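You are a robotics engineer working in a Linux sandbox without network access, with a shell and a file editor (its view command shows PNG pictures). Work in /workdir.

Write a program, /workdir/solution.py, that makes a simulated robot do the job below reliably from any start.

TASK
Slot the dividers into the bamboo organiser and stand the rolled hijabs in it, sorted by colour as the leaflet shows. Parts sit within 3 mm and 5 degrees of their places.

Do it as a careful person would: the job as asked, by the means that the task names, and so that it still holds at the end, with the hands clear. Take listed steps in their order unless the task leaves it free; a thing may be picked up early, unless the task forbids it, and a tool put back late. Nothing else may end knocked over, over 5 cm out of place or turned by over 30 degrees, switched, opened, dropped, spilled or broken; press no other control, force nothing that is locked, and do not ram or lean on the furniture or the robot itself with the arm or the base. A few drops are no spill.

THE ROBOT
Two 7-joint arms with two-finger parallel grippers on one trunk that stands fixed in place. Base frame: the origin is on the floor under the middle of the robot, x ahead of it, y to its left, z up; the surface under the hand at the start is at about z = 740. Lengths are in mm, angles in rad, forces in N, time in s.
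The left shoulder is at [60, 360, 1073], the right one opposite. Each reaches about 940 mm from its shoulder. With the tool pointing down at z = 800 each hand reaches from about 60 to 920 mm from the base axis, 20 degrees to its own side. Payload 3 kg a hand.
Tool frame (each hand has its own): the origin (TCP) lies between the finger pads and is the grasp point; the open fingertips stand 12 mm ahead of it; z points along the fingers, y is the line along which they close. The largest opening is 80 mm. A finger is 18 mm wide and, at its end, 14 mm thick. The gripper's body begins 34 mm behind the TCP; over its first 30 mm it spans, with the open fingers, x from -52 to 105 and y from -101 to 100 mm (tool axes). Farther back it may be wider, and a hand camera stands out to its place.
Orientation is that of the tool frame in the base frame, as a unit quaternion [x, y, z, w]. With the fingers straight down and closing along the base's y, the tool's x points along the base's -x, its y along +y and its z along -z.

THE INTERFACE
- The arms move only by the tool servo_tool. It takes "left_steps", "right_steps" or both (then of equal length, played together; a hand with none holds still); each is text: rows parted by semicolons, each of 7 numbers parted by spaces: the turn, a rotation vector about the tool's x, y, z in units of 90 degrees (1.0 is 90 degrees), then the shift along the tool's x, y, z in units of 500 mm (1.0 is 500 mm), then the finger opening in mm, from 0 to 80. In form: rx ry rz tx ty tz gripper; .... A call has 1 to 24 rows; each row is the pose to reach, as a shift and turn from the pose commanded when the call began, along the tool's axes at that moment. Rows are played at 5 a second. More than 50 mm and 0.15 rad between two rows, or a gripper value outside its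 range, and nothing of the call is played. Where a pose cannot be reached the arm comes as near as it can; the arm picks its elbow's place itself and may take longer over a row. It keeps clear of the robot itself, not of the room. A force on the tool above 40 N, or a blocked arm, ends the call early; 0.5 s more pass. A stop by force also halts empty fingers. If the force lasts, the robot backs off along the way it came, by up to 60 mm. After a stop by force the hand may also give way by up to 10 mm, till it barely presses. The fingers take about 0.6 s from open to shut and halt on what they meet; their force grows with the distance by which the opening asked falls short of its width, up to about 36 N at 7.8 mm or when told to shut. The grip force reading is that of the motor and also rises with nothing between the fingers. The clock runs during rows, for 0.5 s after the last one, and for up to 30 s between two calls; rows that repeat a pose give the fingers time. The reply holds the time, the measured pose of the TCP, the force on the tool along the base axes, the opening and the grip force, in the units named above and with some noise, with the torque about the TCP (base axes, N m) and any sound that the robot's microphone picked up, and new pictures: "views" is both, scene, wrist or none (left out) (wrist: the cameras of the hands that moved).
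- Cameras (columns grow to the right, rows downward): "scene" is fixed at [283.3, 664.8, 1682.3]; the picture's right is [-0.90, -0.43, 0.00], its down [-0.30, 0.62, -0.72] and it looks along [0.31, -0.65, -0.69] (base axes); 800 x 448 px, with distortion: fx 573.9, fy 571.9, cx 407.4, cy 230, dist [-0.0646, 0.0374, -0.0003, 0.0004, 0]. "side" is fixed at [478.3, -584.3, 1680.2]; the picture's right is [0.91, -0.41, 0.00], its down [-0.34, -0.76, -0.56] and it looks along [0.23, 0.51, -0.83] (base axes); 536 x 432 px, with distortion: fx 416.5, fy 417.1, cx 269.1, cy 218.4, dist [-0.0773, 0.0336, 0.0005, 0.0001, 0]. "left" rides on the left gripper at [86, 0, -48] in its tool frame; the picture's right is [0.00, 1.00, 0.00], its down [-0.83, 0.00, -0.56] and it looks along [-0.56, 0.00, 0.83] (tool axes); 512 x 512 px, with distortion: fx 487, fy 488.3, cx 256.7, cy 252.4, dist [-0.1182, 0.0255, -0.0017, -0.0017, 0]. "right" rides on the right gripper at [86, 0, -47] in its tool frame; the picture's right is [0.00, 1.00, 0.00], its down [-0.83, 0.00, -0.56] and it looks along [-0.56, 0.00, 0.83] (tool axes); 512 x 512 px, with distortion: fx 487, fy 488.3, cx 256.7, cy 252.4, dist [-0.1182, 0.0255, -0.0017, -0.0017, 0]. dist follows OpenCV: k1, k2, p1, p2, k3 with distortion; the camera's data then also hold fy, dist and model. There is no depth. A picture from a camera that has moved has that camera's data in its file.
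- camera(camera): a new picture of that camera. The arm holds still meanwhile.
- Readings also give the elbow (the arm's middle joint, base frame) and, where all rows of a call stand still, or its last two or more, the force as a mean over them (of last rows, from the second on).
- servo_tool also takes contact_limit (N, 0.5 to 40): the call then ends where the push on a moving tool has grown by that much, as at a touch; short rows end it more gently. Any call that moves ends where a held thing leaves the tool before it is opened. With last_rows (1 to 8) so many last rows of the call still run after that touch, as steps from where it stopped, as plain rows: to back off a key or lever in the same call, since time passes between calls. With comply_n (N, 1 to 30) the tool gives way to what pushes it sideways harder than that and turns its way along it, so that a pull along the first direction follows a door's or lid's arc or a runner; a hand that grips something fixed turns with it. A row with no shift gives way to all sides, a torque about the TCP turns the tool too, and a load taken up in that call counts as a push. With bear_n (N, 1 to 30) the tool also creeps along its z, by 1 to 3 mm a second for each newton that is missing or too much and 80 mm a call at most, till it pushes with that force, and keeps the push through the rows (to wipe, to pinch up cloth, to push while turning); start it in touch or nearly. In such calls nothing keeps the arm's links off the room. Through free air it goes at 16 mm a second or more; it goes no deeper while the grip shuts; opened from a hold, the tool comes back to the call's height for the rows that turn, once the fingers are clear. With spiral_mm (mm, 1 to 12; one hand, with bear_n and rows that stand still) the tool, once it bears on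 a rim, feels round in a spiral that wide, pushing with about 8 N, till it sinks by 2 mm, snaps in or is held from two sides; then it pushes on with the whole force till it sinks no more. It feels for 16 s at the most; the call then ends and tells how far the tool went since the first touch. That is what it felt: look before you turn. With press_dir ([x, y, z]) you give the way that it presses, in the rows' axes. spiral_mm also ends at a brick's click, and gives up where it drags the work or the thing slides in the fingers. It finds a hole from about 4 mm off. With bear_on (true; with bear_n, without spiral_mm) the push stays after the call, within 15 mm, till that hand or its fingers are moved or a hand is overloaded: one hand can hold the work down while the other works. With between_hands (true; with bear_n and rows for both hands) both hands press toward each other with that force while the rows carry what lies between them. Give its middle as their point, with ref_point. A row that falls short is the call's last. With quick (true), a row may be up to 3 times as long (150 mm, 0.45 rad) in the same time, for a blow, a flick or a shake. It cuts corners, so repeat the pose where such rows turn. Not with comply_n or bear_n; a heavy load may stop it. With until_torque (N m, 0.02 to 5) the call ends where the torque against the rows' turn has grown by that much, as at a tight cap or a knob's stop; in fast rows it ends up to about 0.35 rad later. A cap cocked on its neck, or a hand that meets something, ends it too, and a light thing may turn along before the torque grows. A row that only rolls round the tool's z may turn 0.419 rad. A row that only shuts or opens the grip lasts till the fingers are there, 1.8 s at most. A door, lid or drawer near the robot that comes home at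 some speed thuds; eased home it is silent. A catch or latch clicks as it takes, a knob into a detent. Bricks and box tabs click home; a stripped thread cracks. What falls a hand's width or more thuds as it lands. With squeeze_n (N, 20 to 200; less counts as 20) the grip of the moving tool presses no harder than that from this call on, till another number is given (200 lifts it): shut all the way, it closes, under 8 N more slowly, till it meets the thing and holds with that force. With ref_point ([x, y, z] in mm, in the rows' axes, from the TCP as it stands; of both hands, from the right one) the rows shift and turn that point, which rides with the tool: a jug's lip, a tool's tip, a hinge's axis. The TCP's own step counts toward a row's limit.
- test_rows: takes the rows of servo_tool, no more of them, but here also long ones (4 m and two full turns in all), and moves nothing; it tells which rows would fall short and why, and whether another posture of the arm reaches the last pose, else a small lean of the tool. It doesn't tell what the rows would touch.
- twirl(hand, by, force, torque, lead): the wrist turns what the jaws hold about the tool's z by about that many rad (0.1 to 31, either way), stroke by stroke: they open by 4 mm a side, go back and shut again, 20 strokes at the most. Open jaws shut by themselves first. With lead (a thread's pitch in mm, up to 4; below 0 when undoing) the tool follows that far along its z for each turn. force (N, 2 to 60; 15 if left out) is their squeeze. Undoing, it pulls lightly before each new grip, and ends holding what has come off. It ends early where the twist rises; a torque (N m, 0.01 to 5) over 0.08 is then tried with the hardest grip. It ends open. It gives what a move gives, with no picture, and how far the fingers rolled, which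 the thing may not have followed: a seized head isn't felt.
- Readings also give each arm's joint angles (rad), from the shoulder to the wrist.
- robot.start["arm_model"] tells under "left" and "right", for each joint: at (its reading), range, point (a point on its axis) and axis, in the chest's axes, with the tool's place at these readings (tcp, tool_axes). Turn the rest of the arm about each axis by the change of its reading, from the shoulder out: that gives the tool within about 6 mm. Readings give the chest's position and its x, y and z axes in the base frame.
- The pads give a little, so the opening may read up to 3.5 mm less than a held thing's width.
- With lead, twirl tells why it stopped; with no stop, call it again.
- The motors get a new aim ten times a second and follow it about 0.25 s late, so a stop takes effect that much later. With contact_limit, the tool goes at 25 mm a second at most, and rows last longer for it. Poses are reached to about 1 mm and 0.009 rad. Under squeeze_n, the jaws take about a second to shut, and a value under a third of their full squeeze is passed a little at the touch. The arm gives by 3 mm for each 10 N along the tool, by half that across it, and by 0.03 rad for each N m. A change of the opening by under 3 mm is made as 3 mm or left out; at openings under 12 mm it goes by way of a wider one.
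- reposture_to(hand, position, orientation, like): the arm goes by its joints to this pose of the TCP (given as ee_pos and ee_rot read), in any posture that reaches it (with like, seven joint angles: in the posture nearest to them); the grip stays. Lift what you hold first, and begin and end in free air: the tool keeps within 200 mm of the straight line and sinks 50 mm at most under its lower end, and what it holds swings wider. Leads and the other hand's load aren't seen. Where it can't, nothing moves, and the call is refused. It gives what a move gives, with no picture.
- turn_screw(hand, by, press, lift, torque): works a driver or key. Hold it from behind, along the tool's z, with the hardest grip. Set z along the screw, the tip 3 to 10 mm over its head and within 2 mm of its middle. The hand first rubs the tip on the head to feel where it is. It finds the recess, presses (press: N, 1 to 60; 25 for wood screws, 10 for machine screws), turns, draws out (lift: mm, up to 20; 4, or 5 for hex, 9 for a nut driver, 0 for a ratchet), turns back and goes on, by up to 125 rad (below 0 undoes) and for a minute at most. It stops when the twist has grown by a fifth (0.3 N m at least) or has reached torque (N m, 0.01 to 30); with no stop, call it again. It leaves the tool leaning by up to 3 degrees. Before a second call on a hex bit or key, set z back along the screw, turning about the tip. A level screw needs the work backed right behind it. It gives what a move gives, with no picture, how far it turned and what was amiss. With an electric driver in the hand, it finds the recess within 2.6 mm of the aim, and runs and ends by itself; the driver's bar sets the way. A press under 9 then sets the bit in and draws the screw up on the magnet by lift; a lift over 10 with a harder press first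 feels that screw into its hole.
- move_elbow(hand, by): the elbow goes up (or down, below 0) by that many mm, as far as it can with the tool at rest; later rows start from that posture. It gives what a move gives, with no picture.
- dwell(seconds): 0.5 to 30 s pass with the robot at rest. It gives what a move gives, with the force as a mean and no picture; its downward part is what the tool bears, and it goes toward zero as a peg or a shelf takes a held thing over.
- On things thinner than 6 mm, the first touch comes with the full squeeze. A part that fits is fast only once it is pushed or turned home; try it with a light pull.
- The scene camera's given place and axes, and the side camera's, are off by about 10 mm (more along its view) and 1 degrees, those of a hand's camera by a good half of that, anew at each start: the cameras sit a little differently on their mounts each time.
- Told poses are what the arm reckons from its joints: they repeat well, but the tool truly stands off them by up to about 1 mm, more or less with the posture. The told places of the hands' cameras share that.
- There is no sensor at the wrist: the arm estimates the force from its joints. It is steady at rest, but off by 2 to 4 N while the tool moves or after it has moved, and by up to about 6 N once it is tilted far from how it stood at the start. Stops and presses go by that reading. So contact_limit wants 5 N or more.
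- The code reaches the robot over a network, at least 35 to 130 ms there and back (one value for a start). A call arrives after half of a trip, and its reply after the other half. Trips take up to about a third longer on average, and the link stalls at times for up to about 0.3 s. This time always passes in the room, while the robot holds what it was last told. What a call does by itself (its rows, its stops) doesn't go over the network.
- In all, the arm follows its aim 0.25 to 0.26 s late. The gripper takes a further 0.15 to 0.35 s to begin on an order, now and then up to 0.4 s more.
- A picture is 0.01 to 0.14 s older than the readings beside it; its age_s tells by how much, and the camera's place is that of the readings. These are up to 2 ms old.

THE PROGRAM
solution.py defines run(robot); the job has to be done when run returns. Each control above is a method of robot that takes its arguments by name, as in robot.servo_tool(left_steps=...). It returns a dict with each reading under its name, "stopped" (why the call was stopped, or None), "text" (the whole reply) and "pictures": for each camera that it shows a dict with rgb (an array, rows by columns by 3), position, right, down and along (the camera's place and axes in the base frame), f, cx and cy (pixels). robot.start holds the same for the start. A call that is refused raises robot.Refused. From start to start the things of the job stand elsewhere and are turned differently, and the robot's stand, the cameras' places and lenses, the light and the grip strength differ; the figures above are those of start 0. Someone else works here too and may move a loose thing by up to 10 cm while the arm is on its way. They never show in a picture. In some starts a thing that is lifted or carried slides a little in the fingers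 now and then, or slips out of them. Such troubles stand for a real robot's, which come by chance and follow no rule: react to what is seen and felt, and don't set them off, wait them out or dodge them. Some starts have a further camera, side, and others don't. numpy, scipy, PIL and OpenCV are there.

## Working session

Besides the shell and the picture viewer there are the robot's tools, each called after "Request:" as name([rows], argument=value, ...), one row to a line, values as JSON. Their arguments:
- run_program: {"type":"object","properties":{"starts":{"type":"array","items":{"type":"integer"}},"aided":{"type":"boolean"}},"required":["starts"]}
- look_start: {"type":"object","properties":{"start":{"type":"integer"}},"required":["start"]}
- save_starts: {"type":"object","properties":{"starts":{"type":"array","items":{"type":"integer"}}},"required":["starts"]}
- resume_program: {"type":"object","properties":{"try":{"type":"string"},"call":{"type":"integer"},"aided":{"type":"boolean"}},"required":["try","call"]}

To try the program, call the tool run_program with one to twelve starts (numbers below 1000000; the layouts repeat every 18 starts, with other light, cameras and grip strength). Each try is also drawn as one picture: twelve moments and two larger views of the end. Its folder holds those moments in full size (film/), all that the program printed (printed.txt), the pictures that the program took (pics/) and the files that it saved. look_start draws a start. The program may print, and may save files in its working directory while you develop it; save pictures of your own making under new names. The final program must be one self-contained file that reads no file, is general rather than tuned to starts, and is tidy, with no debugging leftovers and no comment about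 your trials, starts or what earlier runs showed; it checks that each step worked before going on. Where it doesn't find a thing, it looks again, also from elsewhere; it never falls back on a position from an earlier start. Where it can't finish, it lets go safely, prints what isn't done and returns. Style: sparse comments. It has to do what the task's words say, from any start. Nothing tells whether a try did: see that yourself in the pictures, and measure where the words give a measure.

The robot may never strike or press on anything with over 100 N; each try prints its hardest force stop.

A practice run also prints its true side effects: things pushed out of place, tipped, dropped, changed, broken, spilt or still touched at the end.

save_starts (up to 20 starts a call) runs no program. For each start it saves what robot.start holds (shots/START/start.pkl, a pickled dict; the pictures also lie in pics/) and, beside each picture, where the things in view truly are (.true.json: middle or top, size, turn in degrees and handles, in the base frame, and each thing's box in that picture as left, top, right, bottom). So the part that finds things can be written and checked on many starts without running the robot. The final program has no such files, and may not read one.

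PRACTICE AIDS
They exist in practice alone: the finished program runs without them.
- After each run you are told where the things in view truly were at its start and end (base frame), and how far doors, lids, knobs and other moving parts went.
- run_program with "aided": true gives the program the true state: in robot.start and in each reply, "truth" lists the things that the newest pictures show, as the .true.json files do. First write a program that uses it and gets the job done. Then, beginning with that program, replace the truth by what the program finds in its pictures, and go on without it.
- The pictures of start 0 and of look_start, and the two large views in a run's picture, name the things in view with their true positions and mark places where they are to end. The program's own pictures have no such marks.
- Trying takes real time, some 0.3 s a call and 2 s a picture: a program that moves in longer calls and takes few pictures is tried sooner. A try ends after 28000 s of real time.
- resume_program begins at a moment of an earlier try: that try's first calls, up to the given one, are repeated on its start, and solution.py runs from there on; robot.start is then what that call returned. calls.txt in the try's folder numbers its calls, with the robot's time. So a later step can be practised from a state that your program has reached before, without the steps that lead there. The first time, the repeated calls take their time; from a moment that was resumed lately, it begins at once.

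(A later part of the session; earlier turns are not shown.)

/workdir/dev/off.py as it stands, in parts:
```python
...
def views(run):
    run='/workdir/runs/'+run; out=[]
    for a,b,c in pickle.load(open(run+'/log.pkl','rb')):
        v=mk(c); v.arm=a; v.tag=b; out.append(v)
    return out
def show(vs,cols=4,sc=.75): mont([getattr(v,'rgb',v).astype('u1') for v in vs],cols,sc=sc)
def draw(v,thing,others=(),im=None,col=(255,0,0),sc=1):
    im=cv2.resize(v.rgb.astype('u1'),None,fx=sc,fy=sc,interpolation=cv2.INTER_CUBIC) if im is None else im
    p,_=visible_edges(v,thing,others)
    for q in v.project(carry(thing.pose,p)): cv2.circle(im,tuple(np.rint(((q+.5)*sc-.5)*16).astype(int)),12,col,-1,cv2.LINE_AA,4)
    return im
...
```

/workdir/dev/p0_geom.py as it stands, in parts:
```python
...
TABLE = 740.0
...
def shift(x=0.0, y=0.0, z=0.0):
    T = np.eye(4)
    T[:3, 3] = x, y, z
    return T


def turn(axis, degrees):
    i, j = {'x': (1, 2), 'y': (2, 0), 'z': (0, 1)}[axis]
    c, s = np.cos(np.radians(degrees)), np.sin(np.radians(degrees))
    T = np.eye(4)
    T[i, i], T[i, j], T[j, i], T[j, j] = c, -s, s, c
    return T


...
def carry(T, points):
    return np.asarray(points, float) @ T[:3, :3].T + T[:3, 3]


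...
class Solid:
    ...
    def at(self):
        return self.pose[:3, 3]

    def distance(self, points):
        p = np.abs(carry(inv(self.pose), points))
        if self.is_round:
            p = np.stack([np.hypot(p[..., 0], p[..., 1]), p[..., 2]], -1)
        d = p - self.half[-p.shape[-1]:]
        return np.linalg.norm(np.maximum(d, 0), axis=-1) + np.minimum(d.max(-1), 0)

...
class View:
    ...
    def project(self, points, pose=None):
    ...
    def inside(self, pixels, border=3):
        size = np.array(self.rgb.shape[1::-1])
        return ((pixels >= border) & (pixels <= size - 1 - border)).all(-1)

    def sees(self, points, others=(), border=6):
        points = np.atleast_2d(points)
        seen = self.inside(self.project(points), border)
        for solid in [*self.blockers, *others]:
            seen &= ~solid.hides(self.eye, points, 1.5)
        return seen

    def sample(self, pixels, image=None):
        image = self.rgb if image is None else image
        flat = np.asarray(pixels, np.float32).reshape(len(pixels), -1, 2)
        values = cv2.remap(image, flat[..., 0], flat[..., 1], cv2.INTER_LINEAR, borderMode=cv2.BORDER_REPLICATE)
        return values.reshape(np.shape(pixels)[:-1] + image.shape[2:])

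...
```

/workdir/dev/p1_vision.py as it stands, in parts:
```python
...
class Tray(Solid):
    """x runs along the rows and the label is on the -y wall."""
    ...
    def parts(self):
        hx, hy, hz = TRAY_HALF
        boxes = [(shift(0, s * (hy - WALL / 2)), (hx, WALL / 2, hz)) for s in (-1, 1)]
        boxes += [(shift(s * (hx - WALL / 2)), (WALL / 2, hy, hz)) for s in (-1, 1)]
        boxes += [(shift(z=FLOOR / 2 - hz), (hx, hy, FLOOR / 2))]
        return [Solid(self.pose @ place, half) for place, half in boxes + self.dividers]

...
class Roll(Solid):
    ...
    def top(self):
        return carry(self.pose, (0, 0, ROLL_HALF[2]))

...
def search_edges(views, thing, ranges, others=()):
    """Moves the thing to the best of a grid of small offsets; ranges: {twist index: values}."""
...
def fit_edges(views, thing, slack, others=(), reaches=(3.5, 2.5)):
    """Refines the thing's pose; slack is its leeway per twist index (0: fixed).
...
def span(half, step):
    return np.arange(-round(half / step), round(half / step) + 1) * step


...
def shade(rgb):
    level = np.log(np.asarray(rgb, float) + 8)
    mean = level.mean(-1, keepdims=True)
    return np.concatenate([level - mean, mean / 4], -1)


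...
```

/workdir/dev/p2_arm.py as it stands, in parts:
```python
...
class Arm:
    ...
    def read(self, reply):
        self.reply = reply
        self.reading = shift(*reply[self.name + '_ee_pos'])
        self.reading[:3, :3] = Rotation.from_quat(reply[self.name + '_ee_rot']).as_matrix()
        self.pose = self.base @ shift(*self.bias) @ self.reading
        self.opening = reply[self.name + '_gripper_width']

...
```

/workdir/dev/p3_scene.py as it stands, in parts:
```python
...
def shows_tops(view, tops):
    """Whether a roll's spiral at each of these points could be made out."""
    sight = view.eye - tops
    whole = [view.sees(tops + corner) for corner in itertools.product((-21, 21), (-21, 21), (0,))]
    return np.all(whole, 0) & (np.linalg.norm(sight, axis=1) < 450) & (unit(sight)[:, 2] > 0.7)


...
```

```bash
cd /workdir && cat runs/017_start3/dbg.txt | grep -v settle | grep -n -B3 -A3 '!!' | cut -c1-420 | head -80
```

```text
112-  #73 look right call 220 view [ 0.3  0.4  0.1  1.6 -0.   1.2 -1.1]
113-  #74 look right call 222 view [ 0.3  0.8  0.2  0.9 -0.2  1.4 -1.9]
114-  #75 look left call 225 fetch_roll [ 0.3  0.4 -0.2  2.   0.1  0.7 -0.3]
115:  !! call 230 left _fmove stopped: None [706.4 -66.9 927.7] [1.3, 6.4, 26.3] 47.3 ["left joints allow a turn about the tool's z of: [3.665, -2.443]"] [0.593, 0.895, -0.016, 1.072, 0.007, 1.164, -0.162]
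116-  NOTE stand the left hand was held up
117:  !! call 231 left _fmove stopped: None [ 519.4  488.9 1062.5] [-0.2, -2.4, -1.1] 47.3 ["left joints allow a turn about the tool's z of: [4.014, -2.269]"] [0.154, -0.209, -0.408, 2.302, -0.101, 1.049, -0.201]
118-  NOTE stand the left hand was held up
119-  #76 look right call 234 view [0.4 0.8 0.2 1.  0.2 1.7 0.8]
120-  #77 look right call 236 view [0.4 0.6 0.2 0.9 0.2 1.9 0.9]
121-  #78 look right call 238 view [ 0.3  0.6  0.2  1.2 -0.2  1.8 -0.1]
122:  !! call 240 left _fmove stopped: None [ 670.8 -164.5  938.4] [-1.1, 1.6, -1.2] 47.3 ['left hand out of reach, approached as far as the arm can: row 16 (row 16: the arm is stretched; short by 26.0 mm and 0.035 rad)', "left joints allow a turn about the tool's z of: [3.491, -2.269]"] [0.696, 1.21, 0.033, 0.476, -0.026, 1.452, -0.202]
123-  NOTE stand the left hand was held up
124-  #79 look right call 243 view [0.2 0.6 0.2 1.3 0.1 1.7 0.4]
125:  !! call 245 left _fmove stopped: None [ 670.9 -163.8  937.6] [-2.5, -1.0, -0.5] 47.3 ['left hand out of reach, approached as far as the arm can: row 16 (row 16: the arm is stretched; short by 26.0 mm and 0.035 rad)', "left joints allow a turn about the tool's z of: [3.491, -2.269]"] [0.7, 1.204, 0.03, 0.485, -0.028, 1.449, -0.202]
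126-  NOTE stand the left hand was held up
127-  #80 look right call 248 view [0.2 0.6 0.2 1.2 0.1 1.7 0.5]
128:  !! call 250 left _fmove stopped: None [ 670.5 -164.5  936.7] [-2.1, 0.0, -1.6] 47.3 ['left hand out of reach, approached as far as the arm can: row 16 (row 16: the arm is stretched; short by 25.0 mm and 0.035 rad)', "left joints allow a turn about the tool's z of: [3.491, -2.269]"] [0.707, 1.222, 0.003, 0.456, 0.0, 1.463, -0.211]
129-  NOTE stand the left hand was held up
130-  #81 look right call 253 view [0.2 0.6 0.2 1.2 0.1 1.7 0.4]
131:  !! call 255 left _fmove stopped: None [ 670.  -165.7  936.4] [0.4, -0.2, 0.0] 47.3 ['left hand out of reach, approached as far as the arm can: row 16 (row 16: the arm is stretched; short by 24.0 mm and 0.035 rad)', "left joints allow a turn about the tool's z of: [3.491, -2.269]"] [0.702, 1.192, 0.03, 0.511, -0.026, 1.433, -0.204]
132-  NOTE stand the left hand was held up
133-  #82 look right call 258 view [0.2 0.6 0.2 1.2 0.1 1.7 0.4]
134:  !! call 260 left _fmove stopped: None [ 669.5 -165.9  936.1] [-0.3, -1.5, -1.6] 47.3 ['left hand out of reach, approached as far as the arm can: row 16 (row 16: the arm is stretched; short by 24.0 mm and 0.035 rad)', "left joints allow a turn about the tool's z of: [3.491, -2.269]"] [0.705, 1.196, 0.014, 0.506, -0.012, 1.438, -0.208]
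135-  NOTE stand the left hand was held up
136-  #83 look right call 263 view [0.2 0.6 0.2 1.3 0.1 1.7 0.4]
137-  #84 look left call 267 set_down [ 0.6  0.6 -0.1  1.7  0.1  0.9 -0.4]
138:  !! call 269 left _fmove stopped: stopped in row 7 (left hand): the force on the tool changed by as much as was asked; the commanded pose now lies on the row's line, as far along as the tool got [644.7  11.  875. ] [-0.3, -0.5, 0.5] 47.3  [0.59, 0.63, -0.059, 1.679, 0.045, 0.833, -0.438]
139-  #85 look left call 272 set_down [ 0.8  0.3 -0.   2.2  0.   0.7 -0. ]
140-  NOTE stand it didn't go into its cell
141-  #86 look left call 283 fetch_roll [ 0.3  0.7 -0.2  1.6  0.1  0.9 -0.7]
```

View /workdir/runs/017_start3/film.png

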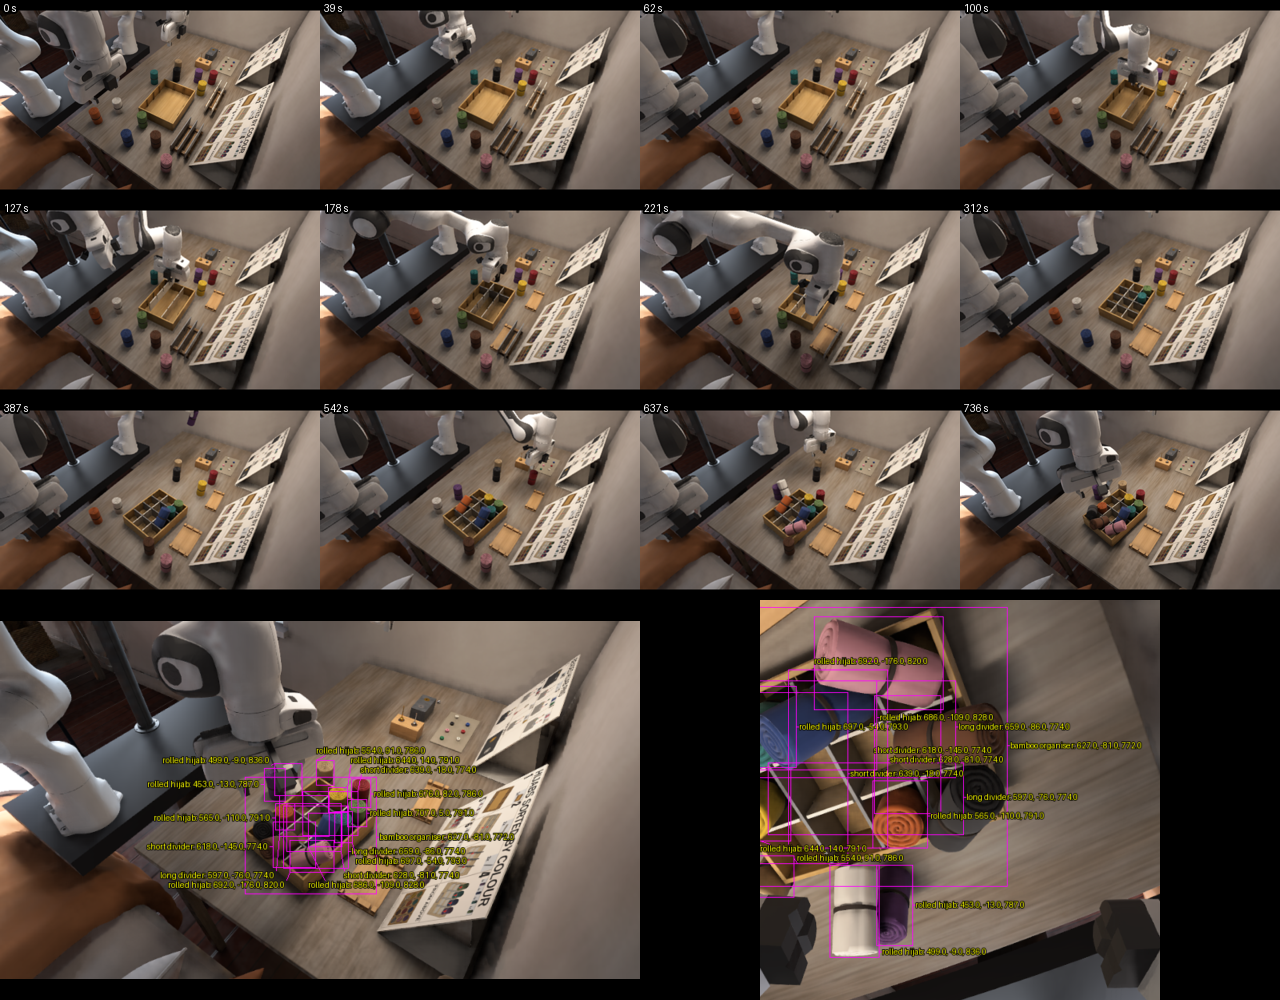

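```bash
cd /workdir && cat > dev/t9.py <<'E'
exec(open('dev/off.py').read())
ims=[]
for run in ('017_start3','017_start8','017_start11'):
    V=views(run)
    for i,v in enumerate(V):
        if hasattr(v,'dropped'):
            T=[]
            for w in V[i-4:i+1]:
                for t in (w.truth or []):
                    if 'roll' in t['name'] and t['centre'][2] not in (786,791) and t['centre'] not in T: T.append(t['centre'])
            print(run,i,v.dropped[0],v.dropped[2],T)
            ims.append(V[i-3])
print(V[i].truth[0])
show(ims,6,.45)
E
python3 dev/t9.py
```

```text
017_start3 74 blue [699.67  -3.74 902.4 ] [[695.0, 65.0, 792.0], [697.0, 10.0, 829.0]]
017_start3 96 orange [ 559.28 -116.37  903.2 ] [[697.0, -54.0, 792.0], [686.0, -110.0, 828.0], [559.0, -89.0, 820.0]]
017_start3 102 red [673.19  53.5  903.4 ] [[697.0, -54.0, 792.0], [686.0, -110.0, 828.0], [559.0, -89.0, 820.0]]
017_start3 108 pink [ 612.7  -177.76  902.3 ] [[697.0, -54.0, 793.0], [686.0, -110.0, 828.0], [559.0, -89.0, 820.0], [692.0, -175.0, 820.0]]
017_start3 114 white [556.05  -6.25 902.7 ] [[697.0, -54.0, 793.0], [686.0, -109.0, 828.0], [453.0, -13.0, 787.0], [560.0, -90.0, 820.0], [692.0, -175.0, 820.0], [499.0, -8.0, 836.0]]
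017_start3 120 tan [560.59  40.97 904.  ] [[697.0, -54.0, 793.0], [686.0, -109.0, 828.0], [453.0, -13.0, 787.0], [560.0, -90.0, 820.0], [692.0, -175.0, 820.0], [499.0, -8.0, 836.0]]
017_start3 127 brown [ 560.33 -103.31  903.7 ] [[697.0, -54.0, 793.0], [686.0, -109.0, 828.0], [453.0, -13.0, 787.0], [559.0, -89.0, 820.0], [692.0, -175.0, 820.0], [499.0, -9.0, 836.0]]
017_start3 133 black [ 550.57 -166.71  902.2 ] [[697.0, -54.0, 793.0], [686.0, -109.0, 828.0], [453.0, -13.0, 787.0], [692.0, -176.0, 820.0], [499.0, -9.0, 836.0]]
017_start8 88 blue [537.72 -75.04 903.4 ] []
017_start8 101 orange [589.26  25.11 903.6 ] []
017_start8 107 red [648.5  209.27 902.9 ] []
017_start8 113 pink [ 653.6  -137.14  902.39] []
017_start8 119 white [629.22  -2.93 902.5 ] [[667.0, 94.0, 821.0]]
017_start8 125 tan [530.36 153.34 902.3 ] [[667.0, 94.0, 821.0]]
017_start8 131 brown [525.45  90.8  902.5 ] [[667.0, 94.0, 821.0]]
017_start8 137 black [502.82  94.89 902.8 ] []
017_start11 74 blue [ 649.64 -187.34  902.1 ] [[622.0, -260.0, 764.0]]
017_start11 87 orange [ 485.94 -226.48  902.3 ] [[622.0, -260.0, 764.0]]
017_start11 93 red [642.35  49.54 903.5 ] [[622.0, -260.0, 764.0]]
017_start11 99 pink [ 588.21 -167.77  903.6 ] [[622.0, -260.0, 764.0], [519.0, -164.0, 827.0]]
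017_start11 105 white [524.39  25.06 903.2 ] [[622.0, -260.0, 764.0], [519.0, -164.0, 827.0], [513.0, -7.0, 849.0]]
017_start11 111 tan [524.48 -38.7  903.4 ] [[622.0, -260.0, 764.0], [520.0, -164.0, 827.0], [520.0, -52.0, 820.0], [352.0, 20.0, 764.0]]
017_start11 117 brown [ 551.06 -133.14  902.9 ] [[622.0, -260.0, 764.0], [523.0, -162.0, 827.0], [520.0, -52.0, 820.0], [352.0, 20.0, 764.0]]
017_start11 123 black [545.89 -86.78 902.71] [[622.0, -260.0, 764.0], [523.0, -162.0, 827.0], [520.0, -52.0, 820.0], [352.0, 20.0, 764.0]]
{'name': 'bamboo organiser', 'centre': [586.0, -70.0, 772.0], 'size': [268.0, 206.0, 64.0], 'yaw': -90.0, 'tilt': 0, 'foot_top_z': [740.0, 804.0]}
```

View /workdir/pics/a.png

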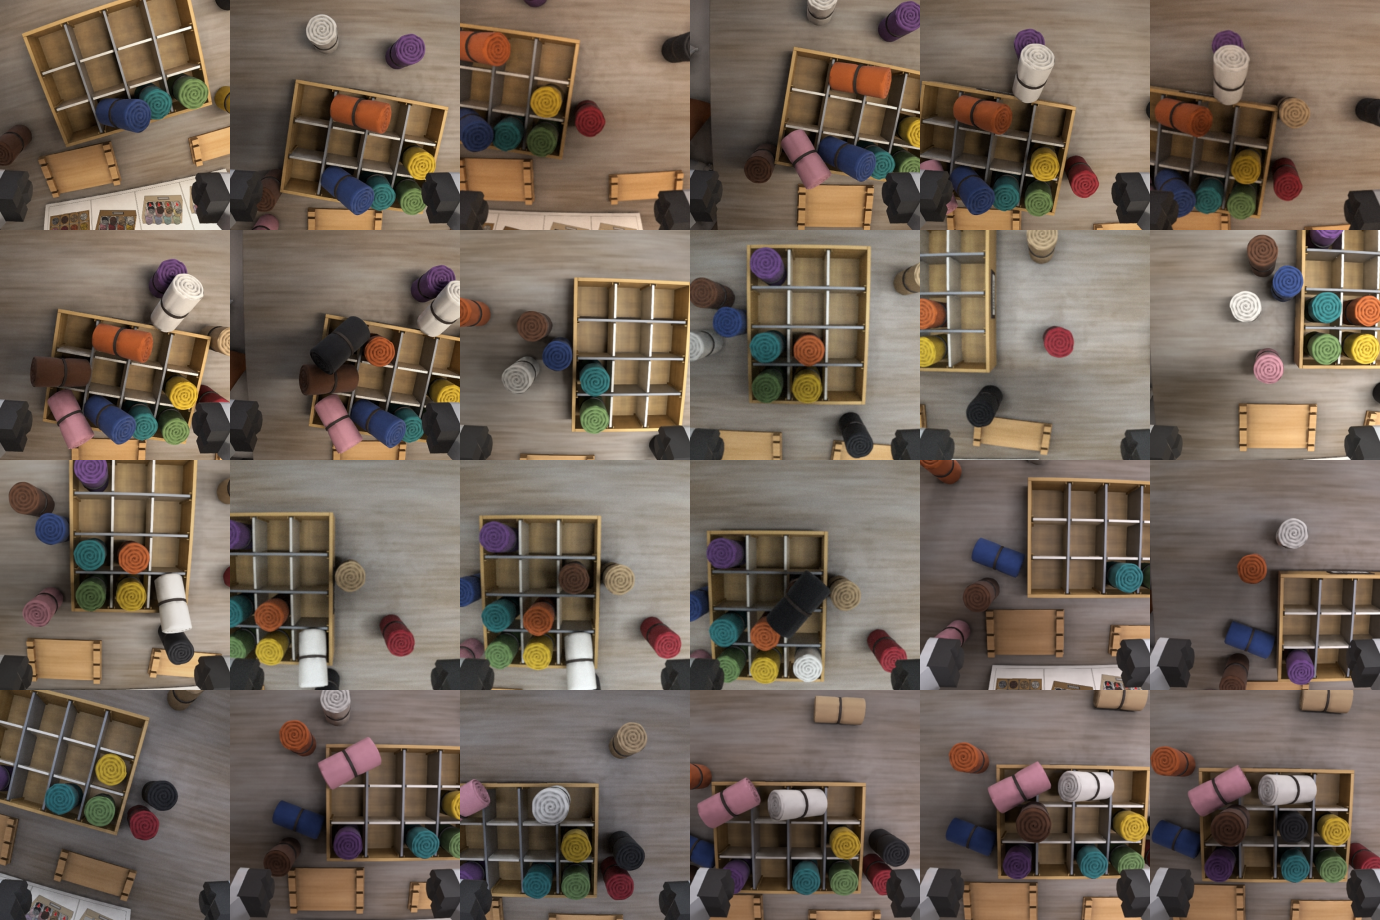

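```bash
cd /workdir && cat > dev/p1b_fallen.py <<'E'


# ---------------------------------------------------------------- things that have fallen

def colour_share(view, typical):
    """For each pixel, how likely it is to show a small thing of this shade rather than the rest."""
    rgb = cv2.GaussianBlur(view.rgb, (0, 0), 1.5)
    colour = np.exp(typical[:3] + 4 * typical[3]) - 8
    light = (rgb.sum(2, keepdims=True) + 1) / colour.sum()
    tint = (shade(rgb) - shade(light * colour))[..., :3] @ np.array([[1, 1], [-1, 1], [0, -2]]) / [1.41, 2.45]
    miss = np.dstack([tint / 0.065, np.log(light) / 0.4 + 0.3])
    bins = tuple(np.clip(np.rint(2 * miss) + 10, 0, 20).astype(int).transpose(2, 0, 1))
    common = np.zeros((21, 21, 21))
    np.add.at(common, bins, 8 / light.size)
    common = ndimage.gaussian_filter(common, 0.8)[bins]
    fitting = np.exp(-(miss ** 2).sum(2) / 2) / 15.7
    return (fitting / (fitting + 5 * common + 0.002)).astype(np.float32)


def pointing(at, axis):
    """A pose with its z along the axis and its y level."""
    return (shift(*at) @ turn('z', np.degrees(np.arctan2(axis[1], axis[0])))
            @ turn('y', np.degrees(np.arccos(np.clip(axis[2], -1, 1)))))


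def guess_rolls(views, typical, others, near, count):
    """Likely poses of a roll of this shade, by the space that its colour fills in all the views."""
    step = 6.0
    axes = near[0] + span(250, step), near[1] + span(250, step), np.arange(TABLE - 9, TABLE + 190, step)
    grid = np.stack(np.meshgrid(*axes, indexing='ij'), -1)
    points = grid.reshape(-1, 3)
    total, seen_by = np.zeros(len(points)), np.zeros(len(points))
    for view in views:
        pixels = view.project(points)
        seen = view.inside(pixels)
        seen[seen] = view.sees(points[seen], others)
        share = view.sample(pixels.reshape(grid.shape), colour_share(view, typical)).ravel()
        total += seen * np.log(share + 0.1)
        seen_by += seen
    filled = np.exp((total - 1.5) / (seen_by + 0.65)) - 0.1
    filled[np.min([points[:, 2] - TABLE] + [solid.distance(points) for solid in others], 0) < -1] = -0.15
    filled = filled.reshape(grid.shape[:3])
    blobs = ndimage.gaussian_filter(filled, 2.5)
    peaks = np.argwhere(blobs == ndimage.maximum_filter(blobs, 9))
    body = np.array([(r * np.cos(a + z), r * np.sin(a + z), z) for z in range(-42, 43, 7)
                     for r, n in ((10, 3), (20, 7)) for a in np.arange(n) * 2 * np.pi / n])
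    turns = [turn('z', yaw) @ turn('y', tilt) for tilt in range(0, 91, 15)
             for yaw in np.arange(0, 180 if tilt == 90 else 360, 15 / max(np.sin(np.radians(tilt)), 0.04))]
    moves = np.array(list(itertools.product(span(24, 6), repeat=3)))
    guesses = []
    for peak in sorted(peaks, key=lambda p: -blobs[tuple(p)])[:count]:
        scores = [ndimage.map_coordinates(filled, (peak + (moves[:, None] + carry(t, body)) / step).T, order=0).mean(0)
                  for t in turns]
        best, move = np.unravel_index(np.argmax(scores), np.shape(scores))
        guesses.append((np.max(scores), shift(*grid[tuple(peak)] + moves[move]) @ turns[best]))
    return sorted(guesses, key=lambda guess: -guess[0])


def fit_roll(views, pose, others):
    """A roll fitted near this pose, either way up, and the share of its outline that is borne out."""
    fits = []
    for flip in (0, 180):
        roll = Roll(pose @ turn('y', flip))
        for wide in (2, 1):
            grid, tilts = wide * span(6, 1.5), wide * span(0.12, 0.04)
            search_edges(views, roll, {0: grid, 1: grid, 2: grid, 3: tilts, 4: tilts}, others)
        share, visible = fit_edges(views, roll, (4, 4, 4, 0.08, 0.08, 0), others)
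        fits.append((share * min(1, visible / 150), roll))
    return max(fits, key=lambda fit: fit[0])
E
cat > dev/t10.py <<'E'
exec(open('dev/off.py').read()); exec(open('dev/p1b_fallen.py').read())
ims=[]
cases=[('017_start3',74,'blue'),('017_start3',96,'orange'),('017_start3',108,'pink'),('017_start3',114,'white'),('017_start3',127,'brown'),('017_start3',133,'black'),('017_start8',119,'white'),('017_start8',137,'black'),('017_start8',125,'tan'),('017_start8',131,'brown'),('017_start11',74,'blue'),('017_start11',99,'pink'),('017_start11',105,'white'),('017_start11',111,'tan'),('017_start11',117,'brown'),('017_start11',123,'black')]
cache={}
for run,i,colour in cases:
    V=cache.setdefault(run,None) or views(run); cache[run]=V
    v=V[i]; vs=V[i-4:i+1]; typ=np.median(v.dropped[1],0); at=v.dropped[2]
    tray=Tray(*v.tray); others=tray.parts()+[Roll(p) for p,c in v.rolls]
    t0=time.time(); g=guess_rolls(vs,typ,others,at,3); t1=time.time()
    T={tuple(t['centre']):t for w in vs for t in w.truth if 'roll' in t['name']}
    print(run,i,colour,round(t1-t0,1))
    best=None
    for s,p in g:
        share,roll=fit_roll(vs,p,others)
        t=min(T.values(),key=lambda t:np.linalg.norm(t['centre']-roll.at))
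        print('    %.2f %.2f'%(s,share),roll.at,'err %.1f guess %.1f'%(np.linalg.norm(t['centre']-roll.at),np.linalg.norm(t['centre']-p[:3,3])),'tilt %.0f'%np.degrees(np.arccos(roll.pose[2,2])),t['tilt'])
        if best is None or s*share>best[0]: best=(s*share,roll)
    ims+=[draw(vs[1],best[1],others),np.dstack([colour_share(vs[1],typ)*255]*3)]
print(time.time()-t1)
show(ims,8,.35)
E
python3 dev/t10.py
```

```text
Traceback (most recent call last):
  File "/workdir/dev/t10.py", line 9, in <module>
    t0=time.time(); g=guess_rolls(vs,typ,others,at,3); t1=time.time()
                      ~~~~~~~~~~~^^^^^^^^^^^^^^^^^^^^
  File "<string>", line 37, in guess_rolls
ValueError: cannot reshape array of size 491300 into shape (85,85,34,3)
```

View /workdir/pics/a.png

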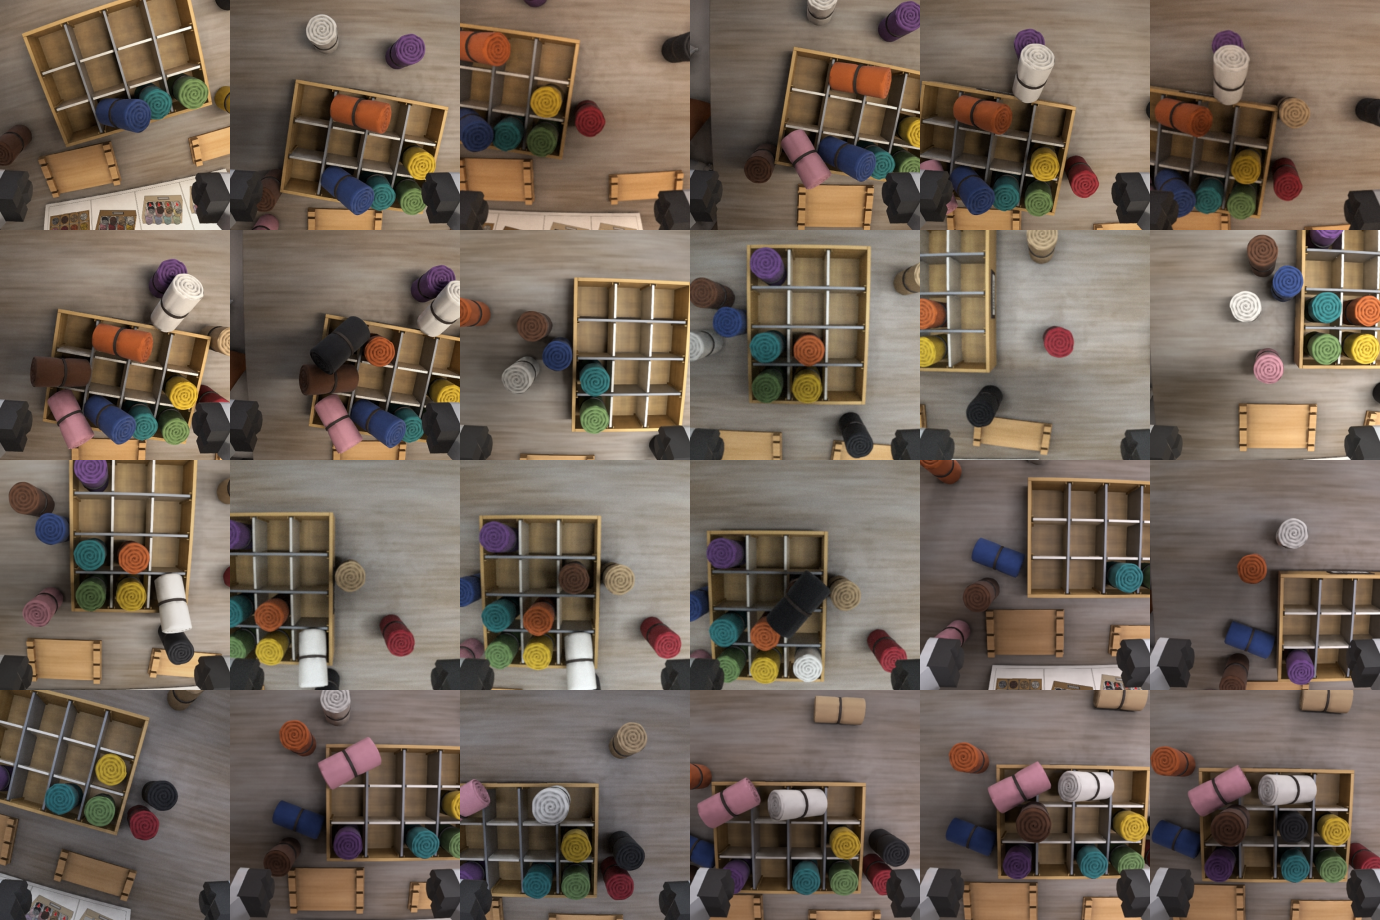

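```bash
cd /workdir && sed -i 's/pixels.reshape(grid.shape), colour_share/pixels.reshape(len(grid), -1, 2), colour_share/' dev/p1b_fallen.py && python3 dev/t10.py
```

```text
017_start3 74 blue 3.8
    0.34 0.80 [697.86   8.8  828.75] err 1.5 guess 8.6 tilt 33 34
    0.00 0.55 [ 886.59 -118.45  837.57] err 181.4 guess 187.1 tilt 119 0
    0.00 0.72 [ 924.51 -162.51  787.55] err 158.4 guess 172.7 tilt 63 0
017_start3 96 orange 3.6
    0.24 0.69 [559.77 -90.76 820.02] err 1.9 guess 12.9 tilt 56 58
    0.04 0.63 [ 590.6  -383.74  843.3 ] err 255.0 guess 268.1 tilt 107 0
    0.02 0.36 [556.07 -44.39 914.16] err 104.2 guess 96.7 tilt 120 58
017_start3 108 pink 3.4
    0.20 0.47 [ 664.93 -194.    788.34] err 45.8 guess 33.1 tilt 175 60
    0.06 0.46 [ 843.52 -115.49  862.01] err 161.2 guess 161.7 tilt 96 37
    0.04 0.53 [846.48  57.12 837.47] err 156.0 guess 161.8 tilt 56 0
017_start3 114 white 3.5
    0.15 0.75 [499.1   -9.75 836.3 ] err 1.8 guess 13.4 tilt 34 35
    0.09 0.53 [ 647.89 -227.47  865.05] err 82.0 guess 77.7 tilt 47 60
    0.06 0.58 [780.77  17.64 890.39] err 124.4 guess 121.0 tilt 93 0
017_start3 127 brown 3.3
    0.20 0.73 [ 610.74 -190.26  819.97] err 82.7 guess 84.1 tilt 58 60
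    0.19 0.60 [ 611.97 -191.46  816.82] err 81.8 guess 85.1 tilt 56 60
    0.06 0.37 [ 630.5  -107.92  799.89] err 62.2 guess 81.6 tilt 107 37
017_start3 133 black 2.8
    0.20 0.69 [ 552.83 -170.92  838.05] err 77.9 guess 72.4 tilt 56 0
    0.14 0.34 [ 596.71 -226.95  757.6 ] err 124.8 guess 136.1 tilt 101 59
    0.09 0.42 [ 792.54 -332.51  826.65] err 186.1 guess 186.2 tilt 30 59
017_start8 119 white 3.3
    0.17 0.67 [667.76  94.61 819.75] err 1.6 guess 6.6 tilt 51 125
    0.09 0.37 [854.07   6.04 823.37] err 206.7 guess 208.4 tilt 57 125
    0.09 0.39 [ 716.4  -225.46  863.51] err 127.4 guess 122.5 tilt 113 0
017_start8 137 black 3.1
    0.30 0.70 [532.65  81.66 860.66] err 105.6 guess 102.1 tilt 89 0
    0.10 0.35 [271.94  94.42 852.49] err 236.5 guess 227.9 tilt 85 0
    0.06 0.54 [288.22 178.43 803.74] err 239.5 guess 252.9 tilt 105 0
017_start8 125 tan 3.2
    0.28 0.73 [526.03 157.81 786.16] err 0.8 guess 17.2 tilt 1 0
    0.11 0.37 [770.52 181.79 787.59] err 139.8 guess 131.3 tilt 87 125
    0.11 0.37 [601.28 368.88 839.96] err 142.2 guess 152.8 tilt 93 0
017_start8 131 brown 3.1
    0.39 0.78 [522.98  84.61 789.58] err 71.5 guess 72.0 tilt 1 0
    0.06 0.22 [306.61  -4.02 769.14] err 156.5 guess 163.6 tilt 88 0
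    0.05 0.31 [ 303.66 -140.3   795.49] err 185.8 guess 189.2 tilt 102 0
017_start11 74 blue 3.9
    0.35 0.70 [ 622.92 -259.07  764.29] err 1.3 guess 4.8 tilt 87 90
    0.35 0.70 [ 622.92 -259.07  764.29] err 1.3 guess 4.8 tilt 87 90
    0.02 0.22 [ 623.02 -312.65  912.79] err 157.8 guess 150.8 tilt 129 90
017_start11 99 pink 3.4
    0.16 0.39 [ 526.76 -176.13  792.85] err 37.1 guess 37.4 tilt 176 91
    0.04 0.60 [798.1   12.36 837.54] err 153.9 guess 171.6 tilt 116 0
    0.04 0.46 [ 807.76 -147.23  854.5 ] err 171.1 guess 178.1 tilt 49 0
017_start11 105 white 3.1
    0.13 0.70 [514.36  -7.41 849.65] err 1.6 guess 14.2 tilt 1 1
    0.10 0.53 [758.55  30.78 851.44] err 122.6 guess 120.7 tilt 118 0
    0.09 0.49 [744.23  12.56 855.11] err 113.1 guess 120.8 tilt 96 0
017_start11 111 tan 3.4
    0.21 0.78 [351.98  21.01 763.74] err 1.0 guess 3.6 tilt 89 90
    0.13 0.40 [ 605.69 -108.37  800.49] err 73.3 guess 73.2 tilt 104 0
    0.12 0.39 [531.69  20.57 782.81] err 55.2 guess 68.4 tilt 154 0
017_start11 117 brown 3.5
    0.39 0.73 [ 570.69 -139.11  848.61] err 57.1 guess 61.7 tilt 1 91
    0.16 0.40 [ 631.68 -117.09  825.23] err 62.4 guess 63.5 tilt 119 0
    0.05 0.32 [ 486.94 -236.91  782.42] err 19.6 guess 25.5 tilt 31 0
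017_start11 123 black 3.1
    0.22 0.50 [576.66 -28.3  828.43] err 62.0 guess 63.3 tilt 165 52
    0.04 0.25 [304.32 -95.56 846.41] err 149.7 guess 148.0 tilt 72 90
    0.04 0.44 [ 586.98 -321.39  865.83] err 124.0 guess 121.7 tilt 57 90
1.8176820278167725
```

View /workdir/pics/a.png

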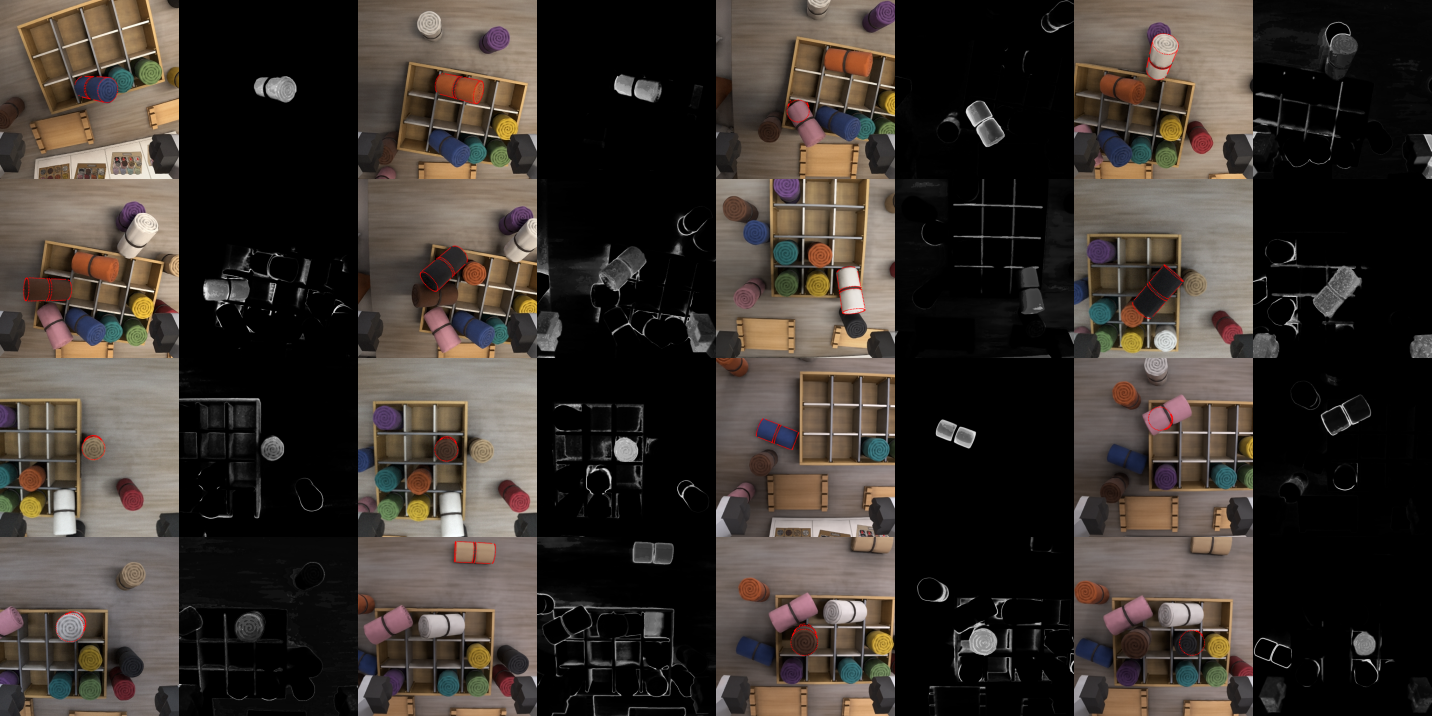

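```bash
cd /workdir && cat > dev/t11.py <<'E'
exec(open('dev/off.py').read())
for run in ('017_start3','017_start11','016_start4'):
    V=views(run); rolls=[]
    for p,c in V[22].rolls:
        r=Roll(p); r.colour=c; rolls.append(r)
    for r in sorted(rolls,key=lambda r:r.colour or ''):
        side=[];top=[];med=[]
        for v in V[:18]:
            oth=[o for o in rolls if o is not r]+Tray(V[22].tray[0]).parts()
            e=v.eye-r.at; f=np.arctan2(e[1],e[0])
            P=np.array([r.at+(23.5*np.cos(f+a),23.5*np.sin(f+a),z) for a in (-.6,-.3,0,.3,.6) for z in (15,22,29,36)])
            if v.sees(P,oth).all() and np.hypot(*e[:2])/e[2]>.35: side.append(shade(v.sample(v.project(P)).mean(0)))
            P=np.array([r.top+(x,y,0) for x in range(-14,15) for y in range(-14,15)])
            if shows_tops(v,r.top[None])[0]:
                s=v.sample(v.project(P)); top.append(shade(s.mean(0))); med.append(shade(np.median(s,0)))
        if side and top: print(run[4:],'%-7s'%r.colour,len(side),'side',np.median(side,0),'top',np.median(top,0),'med',np.median(med,0))
E
python3 dev/t11.py
```

```text
start3 black   2 side [ 0.08 -0.02 -0.06  0.9 ] top [ 0.09 -0.02 -0.07  0.96] med [ 0.09 -0.02 -0.07  0.96]
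start3 blue    2 side [-0.21 -0.08  0.29  1.01] top [-0.26 -0.08  0.33  1.05] med [-0.26 -0.08  0.33  1.05]
start3 brown   3 side [ 0.3  -0.05 -0.26  0.99] top [ 0.33 -0.04 -0.3   1.  ] med [ 0.33 -0.04 -0.29  1.01]
start3 green   7 side [ 0.08  0.18 -0.25  1.03] top [ 0.05  0.21 -0.26  1.15] med [ 0.05  0.2  -0.25  1.15]
start3 pink    2 side [ 0.22 -0.14 -0.08  1.13] top [ 0.25 -0.14 -0.1   1.17] med [ 0.24 -0.14 -0.1   1.17]
start3 purple  1 side [ 0.15 -0.25  0.11  1.04] top [ 0.15 -0.26  0.11  1.14] med [ 0.15 -0.26  0.11  1.14]
start3 red     1 side [ 0.52 -0.25 -0.27  0.93] top [ 0.66 -0.34 -0.33  0.98] med [ 0.66 -0.34 -0.32  0.99]
start3 teal    2 side [-0.35  0.2   0.16  1.05] top [-0.33  0.2   0.14  1.08] med [-0.34  0.2   0.14  1.08]
start3 white   2 side [ 0.12 -0.   -0.12  1.18] top [ 0.06  0.   -0.06  1.26] med [ 0.06  0.   -0.06  1.26]
start3 yellow  6 side [ 0.54  0.26 -0.78  1.11] top [ 0.56  0.27 -0.83  1.11] med [ 0.56  0.27 -0.83  1.12]
start11 black   8 side [ 0.03 -0.02 -0.    0.92] top [-0.05 -0.03  0.07  0.96] med [-0.04 -0.03  0.07  0.96]
start11 blue    1 side [-0.24 -0.09  0.33  1.07] top [-0.29 -0.09  0.39  1.01] med [-0.29 -0.09  0.39  1.01]
start11 brown   2 side [ 0.29 -0.05 -0.24  0.95] top [ 0.3  -0.06 -0.24  0.99] med [ 0.29 -0.06 -0.24  0.99]
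start11 green   4 side [ 0.01  0.18 -0.18  1.03] top [ 0.01  0.18 -0.19  1.12] med [ 0.01  0.18 -0.19  1.12]
start11 pink    2 side [ 0.2  -0.14 -0.05  1.16] top [ 0.21 -0.16 -0.05  1.12] med [ 0.21 -0.16 -0.05  1.12]
start11 purple  3 side [ 0.05 -0.22  0.18  1.02] top [ 0.02 -0.28  0.25  1.1 ] med [ 0.02 -0.28  0.25  1.1 ]
start11 red     1 side [ 0.49 -0.29 -0.19  0.93] top [ 0.54 -0.36 -0.18  0.99] med [ 0.54 -0.36 -0.18  0.99]
start11 tan     1 side [ 0.21  0.01 -0.22  1.15] top [ 0.15  0.01 -0.16  1.12] med [ 0.15  0.01 -0.16  1.12]
start11 teal    5 side [-0.34  0.16  0.16  0.98] top [-0.43  0.19  0.24  1.11] med [-0.43  0.19  0.24  1.11]
start11 white   3 side [ 0.04 -0.01 -0.03  1.19] top [ 0.03 -0.02 -0.01  1.28] med [ 0.03 -0.02 -0.01  1.29]
start11 yellow  5 side [ 0.45  0.23 -0.68  1.07] top [ 0.42  0.25 -0.66  1.12] med [ 0.42  0.25 -0.66  1.13]
start4 black   7 side [ 0.05 -0.01 -0.04  0.9 ] top [ 0.04 -0.03 -0.01  0.94] med [ 0.04 -0.03 -0.01  0.94]
start4 blue    3 side [-0.22 -0.07  0.29  1.09] top [-0.31 -0.08  0.39  1.11] med [-0.31 -0.08  0.38  1.11]
start4 brown   6 side [ 0.26 -0.04 -0.22  0.96] top [ 0.28 -0.04 -0.24  1.08] med [ 0.28 -0.04 -0.23  1.08]
start4 green   7 side [ 0.01  0.16 -0.19  1.09] top [ 0.01  0.2  -0.2   1.13] med [ 0.    0.2  -0.19  1.13]
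start4 orange  2 side [ 0.46 -0.05 -0.41  1.12] top [ 0.55 -0.04 -0.51  1.15] med [ 0.54 -0.04 -0.5   1.15]
start4 pink    2 side [ 0.16 -0.12 -0.04  1.28] top [ 0.19 -0.14 -0.04  1.22] med [ 0.19 -0.14 -0.04  1.22]
start4 purple  1 side [ 0.11 -0.24  0.13  1.03] top [ 0.1  -0.27  0.17  1.13] med [ 0.1  -0.28  0.17  1.13]
start4 red     2 side [ 0.58 -0.3  -0.28  0.94] top [ 0.62 -0.35 -0.27  1.03] med [ 0.63 -0.36 -0.27  1.02]
start4 tan     1 side [ 0.19  0.02 -0.22  1.16] top [ 0.23  0.01 -0.25  1.13] med [ 0.23  0.01 -0.24  1.13]
start4 teal    3 side [-0.24  0.15  0.1   0.99] top [-0.39  0.19  0.2   1.1 ] med [-0.39  0.19  0.2   1.1 ]
start4 white   1 side [ 0.11 -0.   -0.11  1.16] top [ 0.01  0.   -0.01  1.36] med [ 0.01  0.   -0.01  1.36]
start4 yellow  5 side [ 0.49  0.24 -0.73  1.01] top [ 0.5   0.26 -0.76  1.14] med [ 0.5   0.26 -0.75  1.14]
```

```bash
cd /workdir && sed -i 's|np.log(light) / 0.4 + 0.3\]|np.log(light) / 0.6 - 0.1]|' dev/p1b_fallen.py && cat > dev/t12.py <<'E'
exec(open('dev/off.py').read()); exec(open('dev/p1b_fallen.py').read())
ims=[]
for run,i in [('017_start8',119),('017_start11',99),('017_start11',111)]:
    V=views(run); v=V[i]; vs=V[i-4:i+1]; typ=np.median(v.dropped[1],0); at=v.dropped[2]
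    tray=Tray(*v.tray); others=tray.parts()+[Roll(p) for p,c in v.rolls]
    g=guess_rolls(vs,typ,others,at,3); share,roll=fit_roll(vs,g[0][1],others); print(g[0][0],share,roll.at,roll.pose[:3,2])
    for w in vs:
        im=draw(w,roll,others,sc=2); c=(w.project(roll.at)*2).astype(int); im=cv2.copyMakeBorder(im,300,300,300,300,0)
        c=np.clip(c,-100,1124); ims.append(im[c[1]+300-150:c[1]+300+150,c[0]+300-150:c[0]+300+150])
show(ims,5,1)
E
python3 dev/t12.py
```

```text
0.17700834431914372 0.6744827586206896 [667.66  94.55 819.93] [0.78 0.05 0.62]
0.25272385455172025 0.6167341430499326 [ 519.42 -163.64  826.73] [ 0.48 -0.88  0.06]
0.26771601490357977 0.7770360480640854 [351.98  21.01 763.74] [-0.01 -1.    0.02]
```

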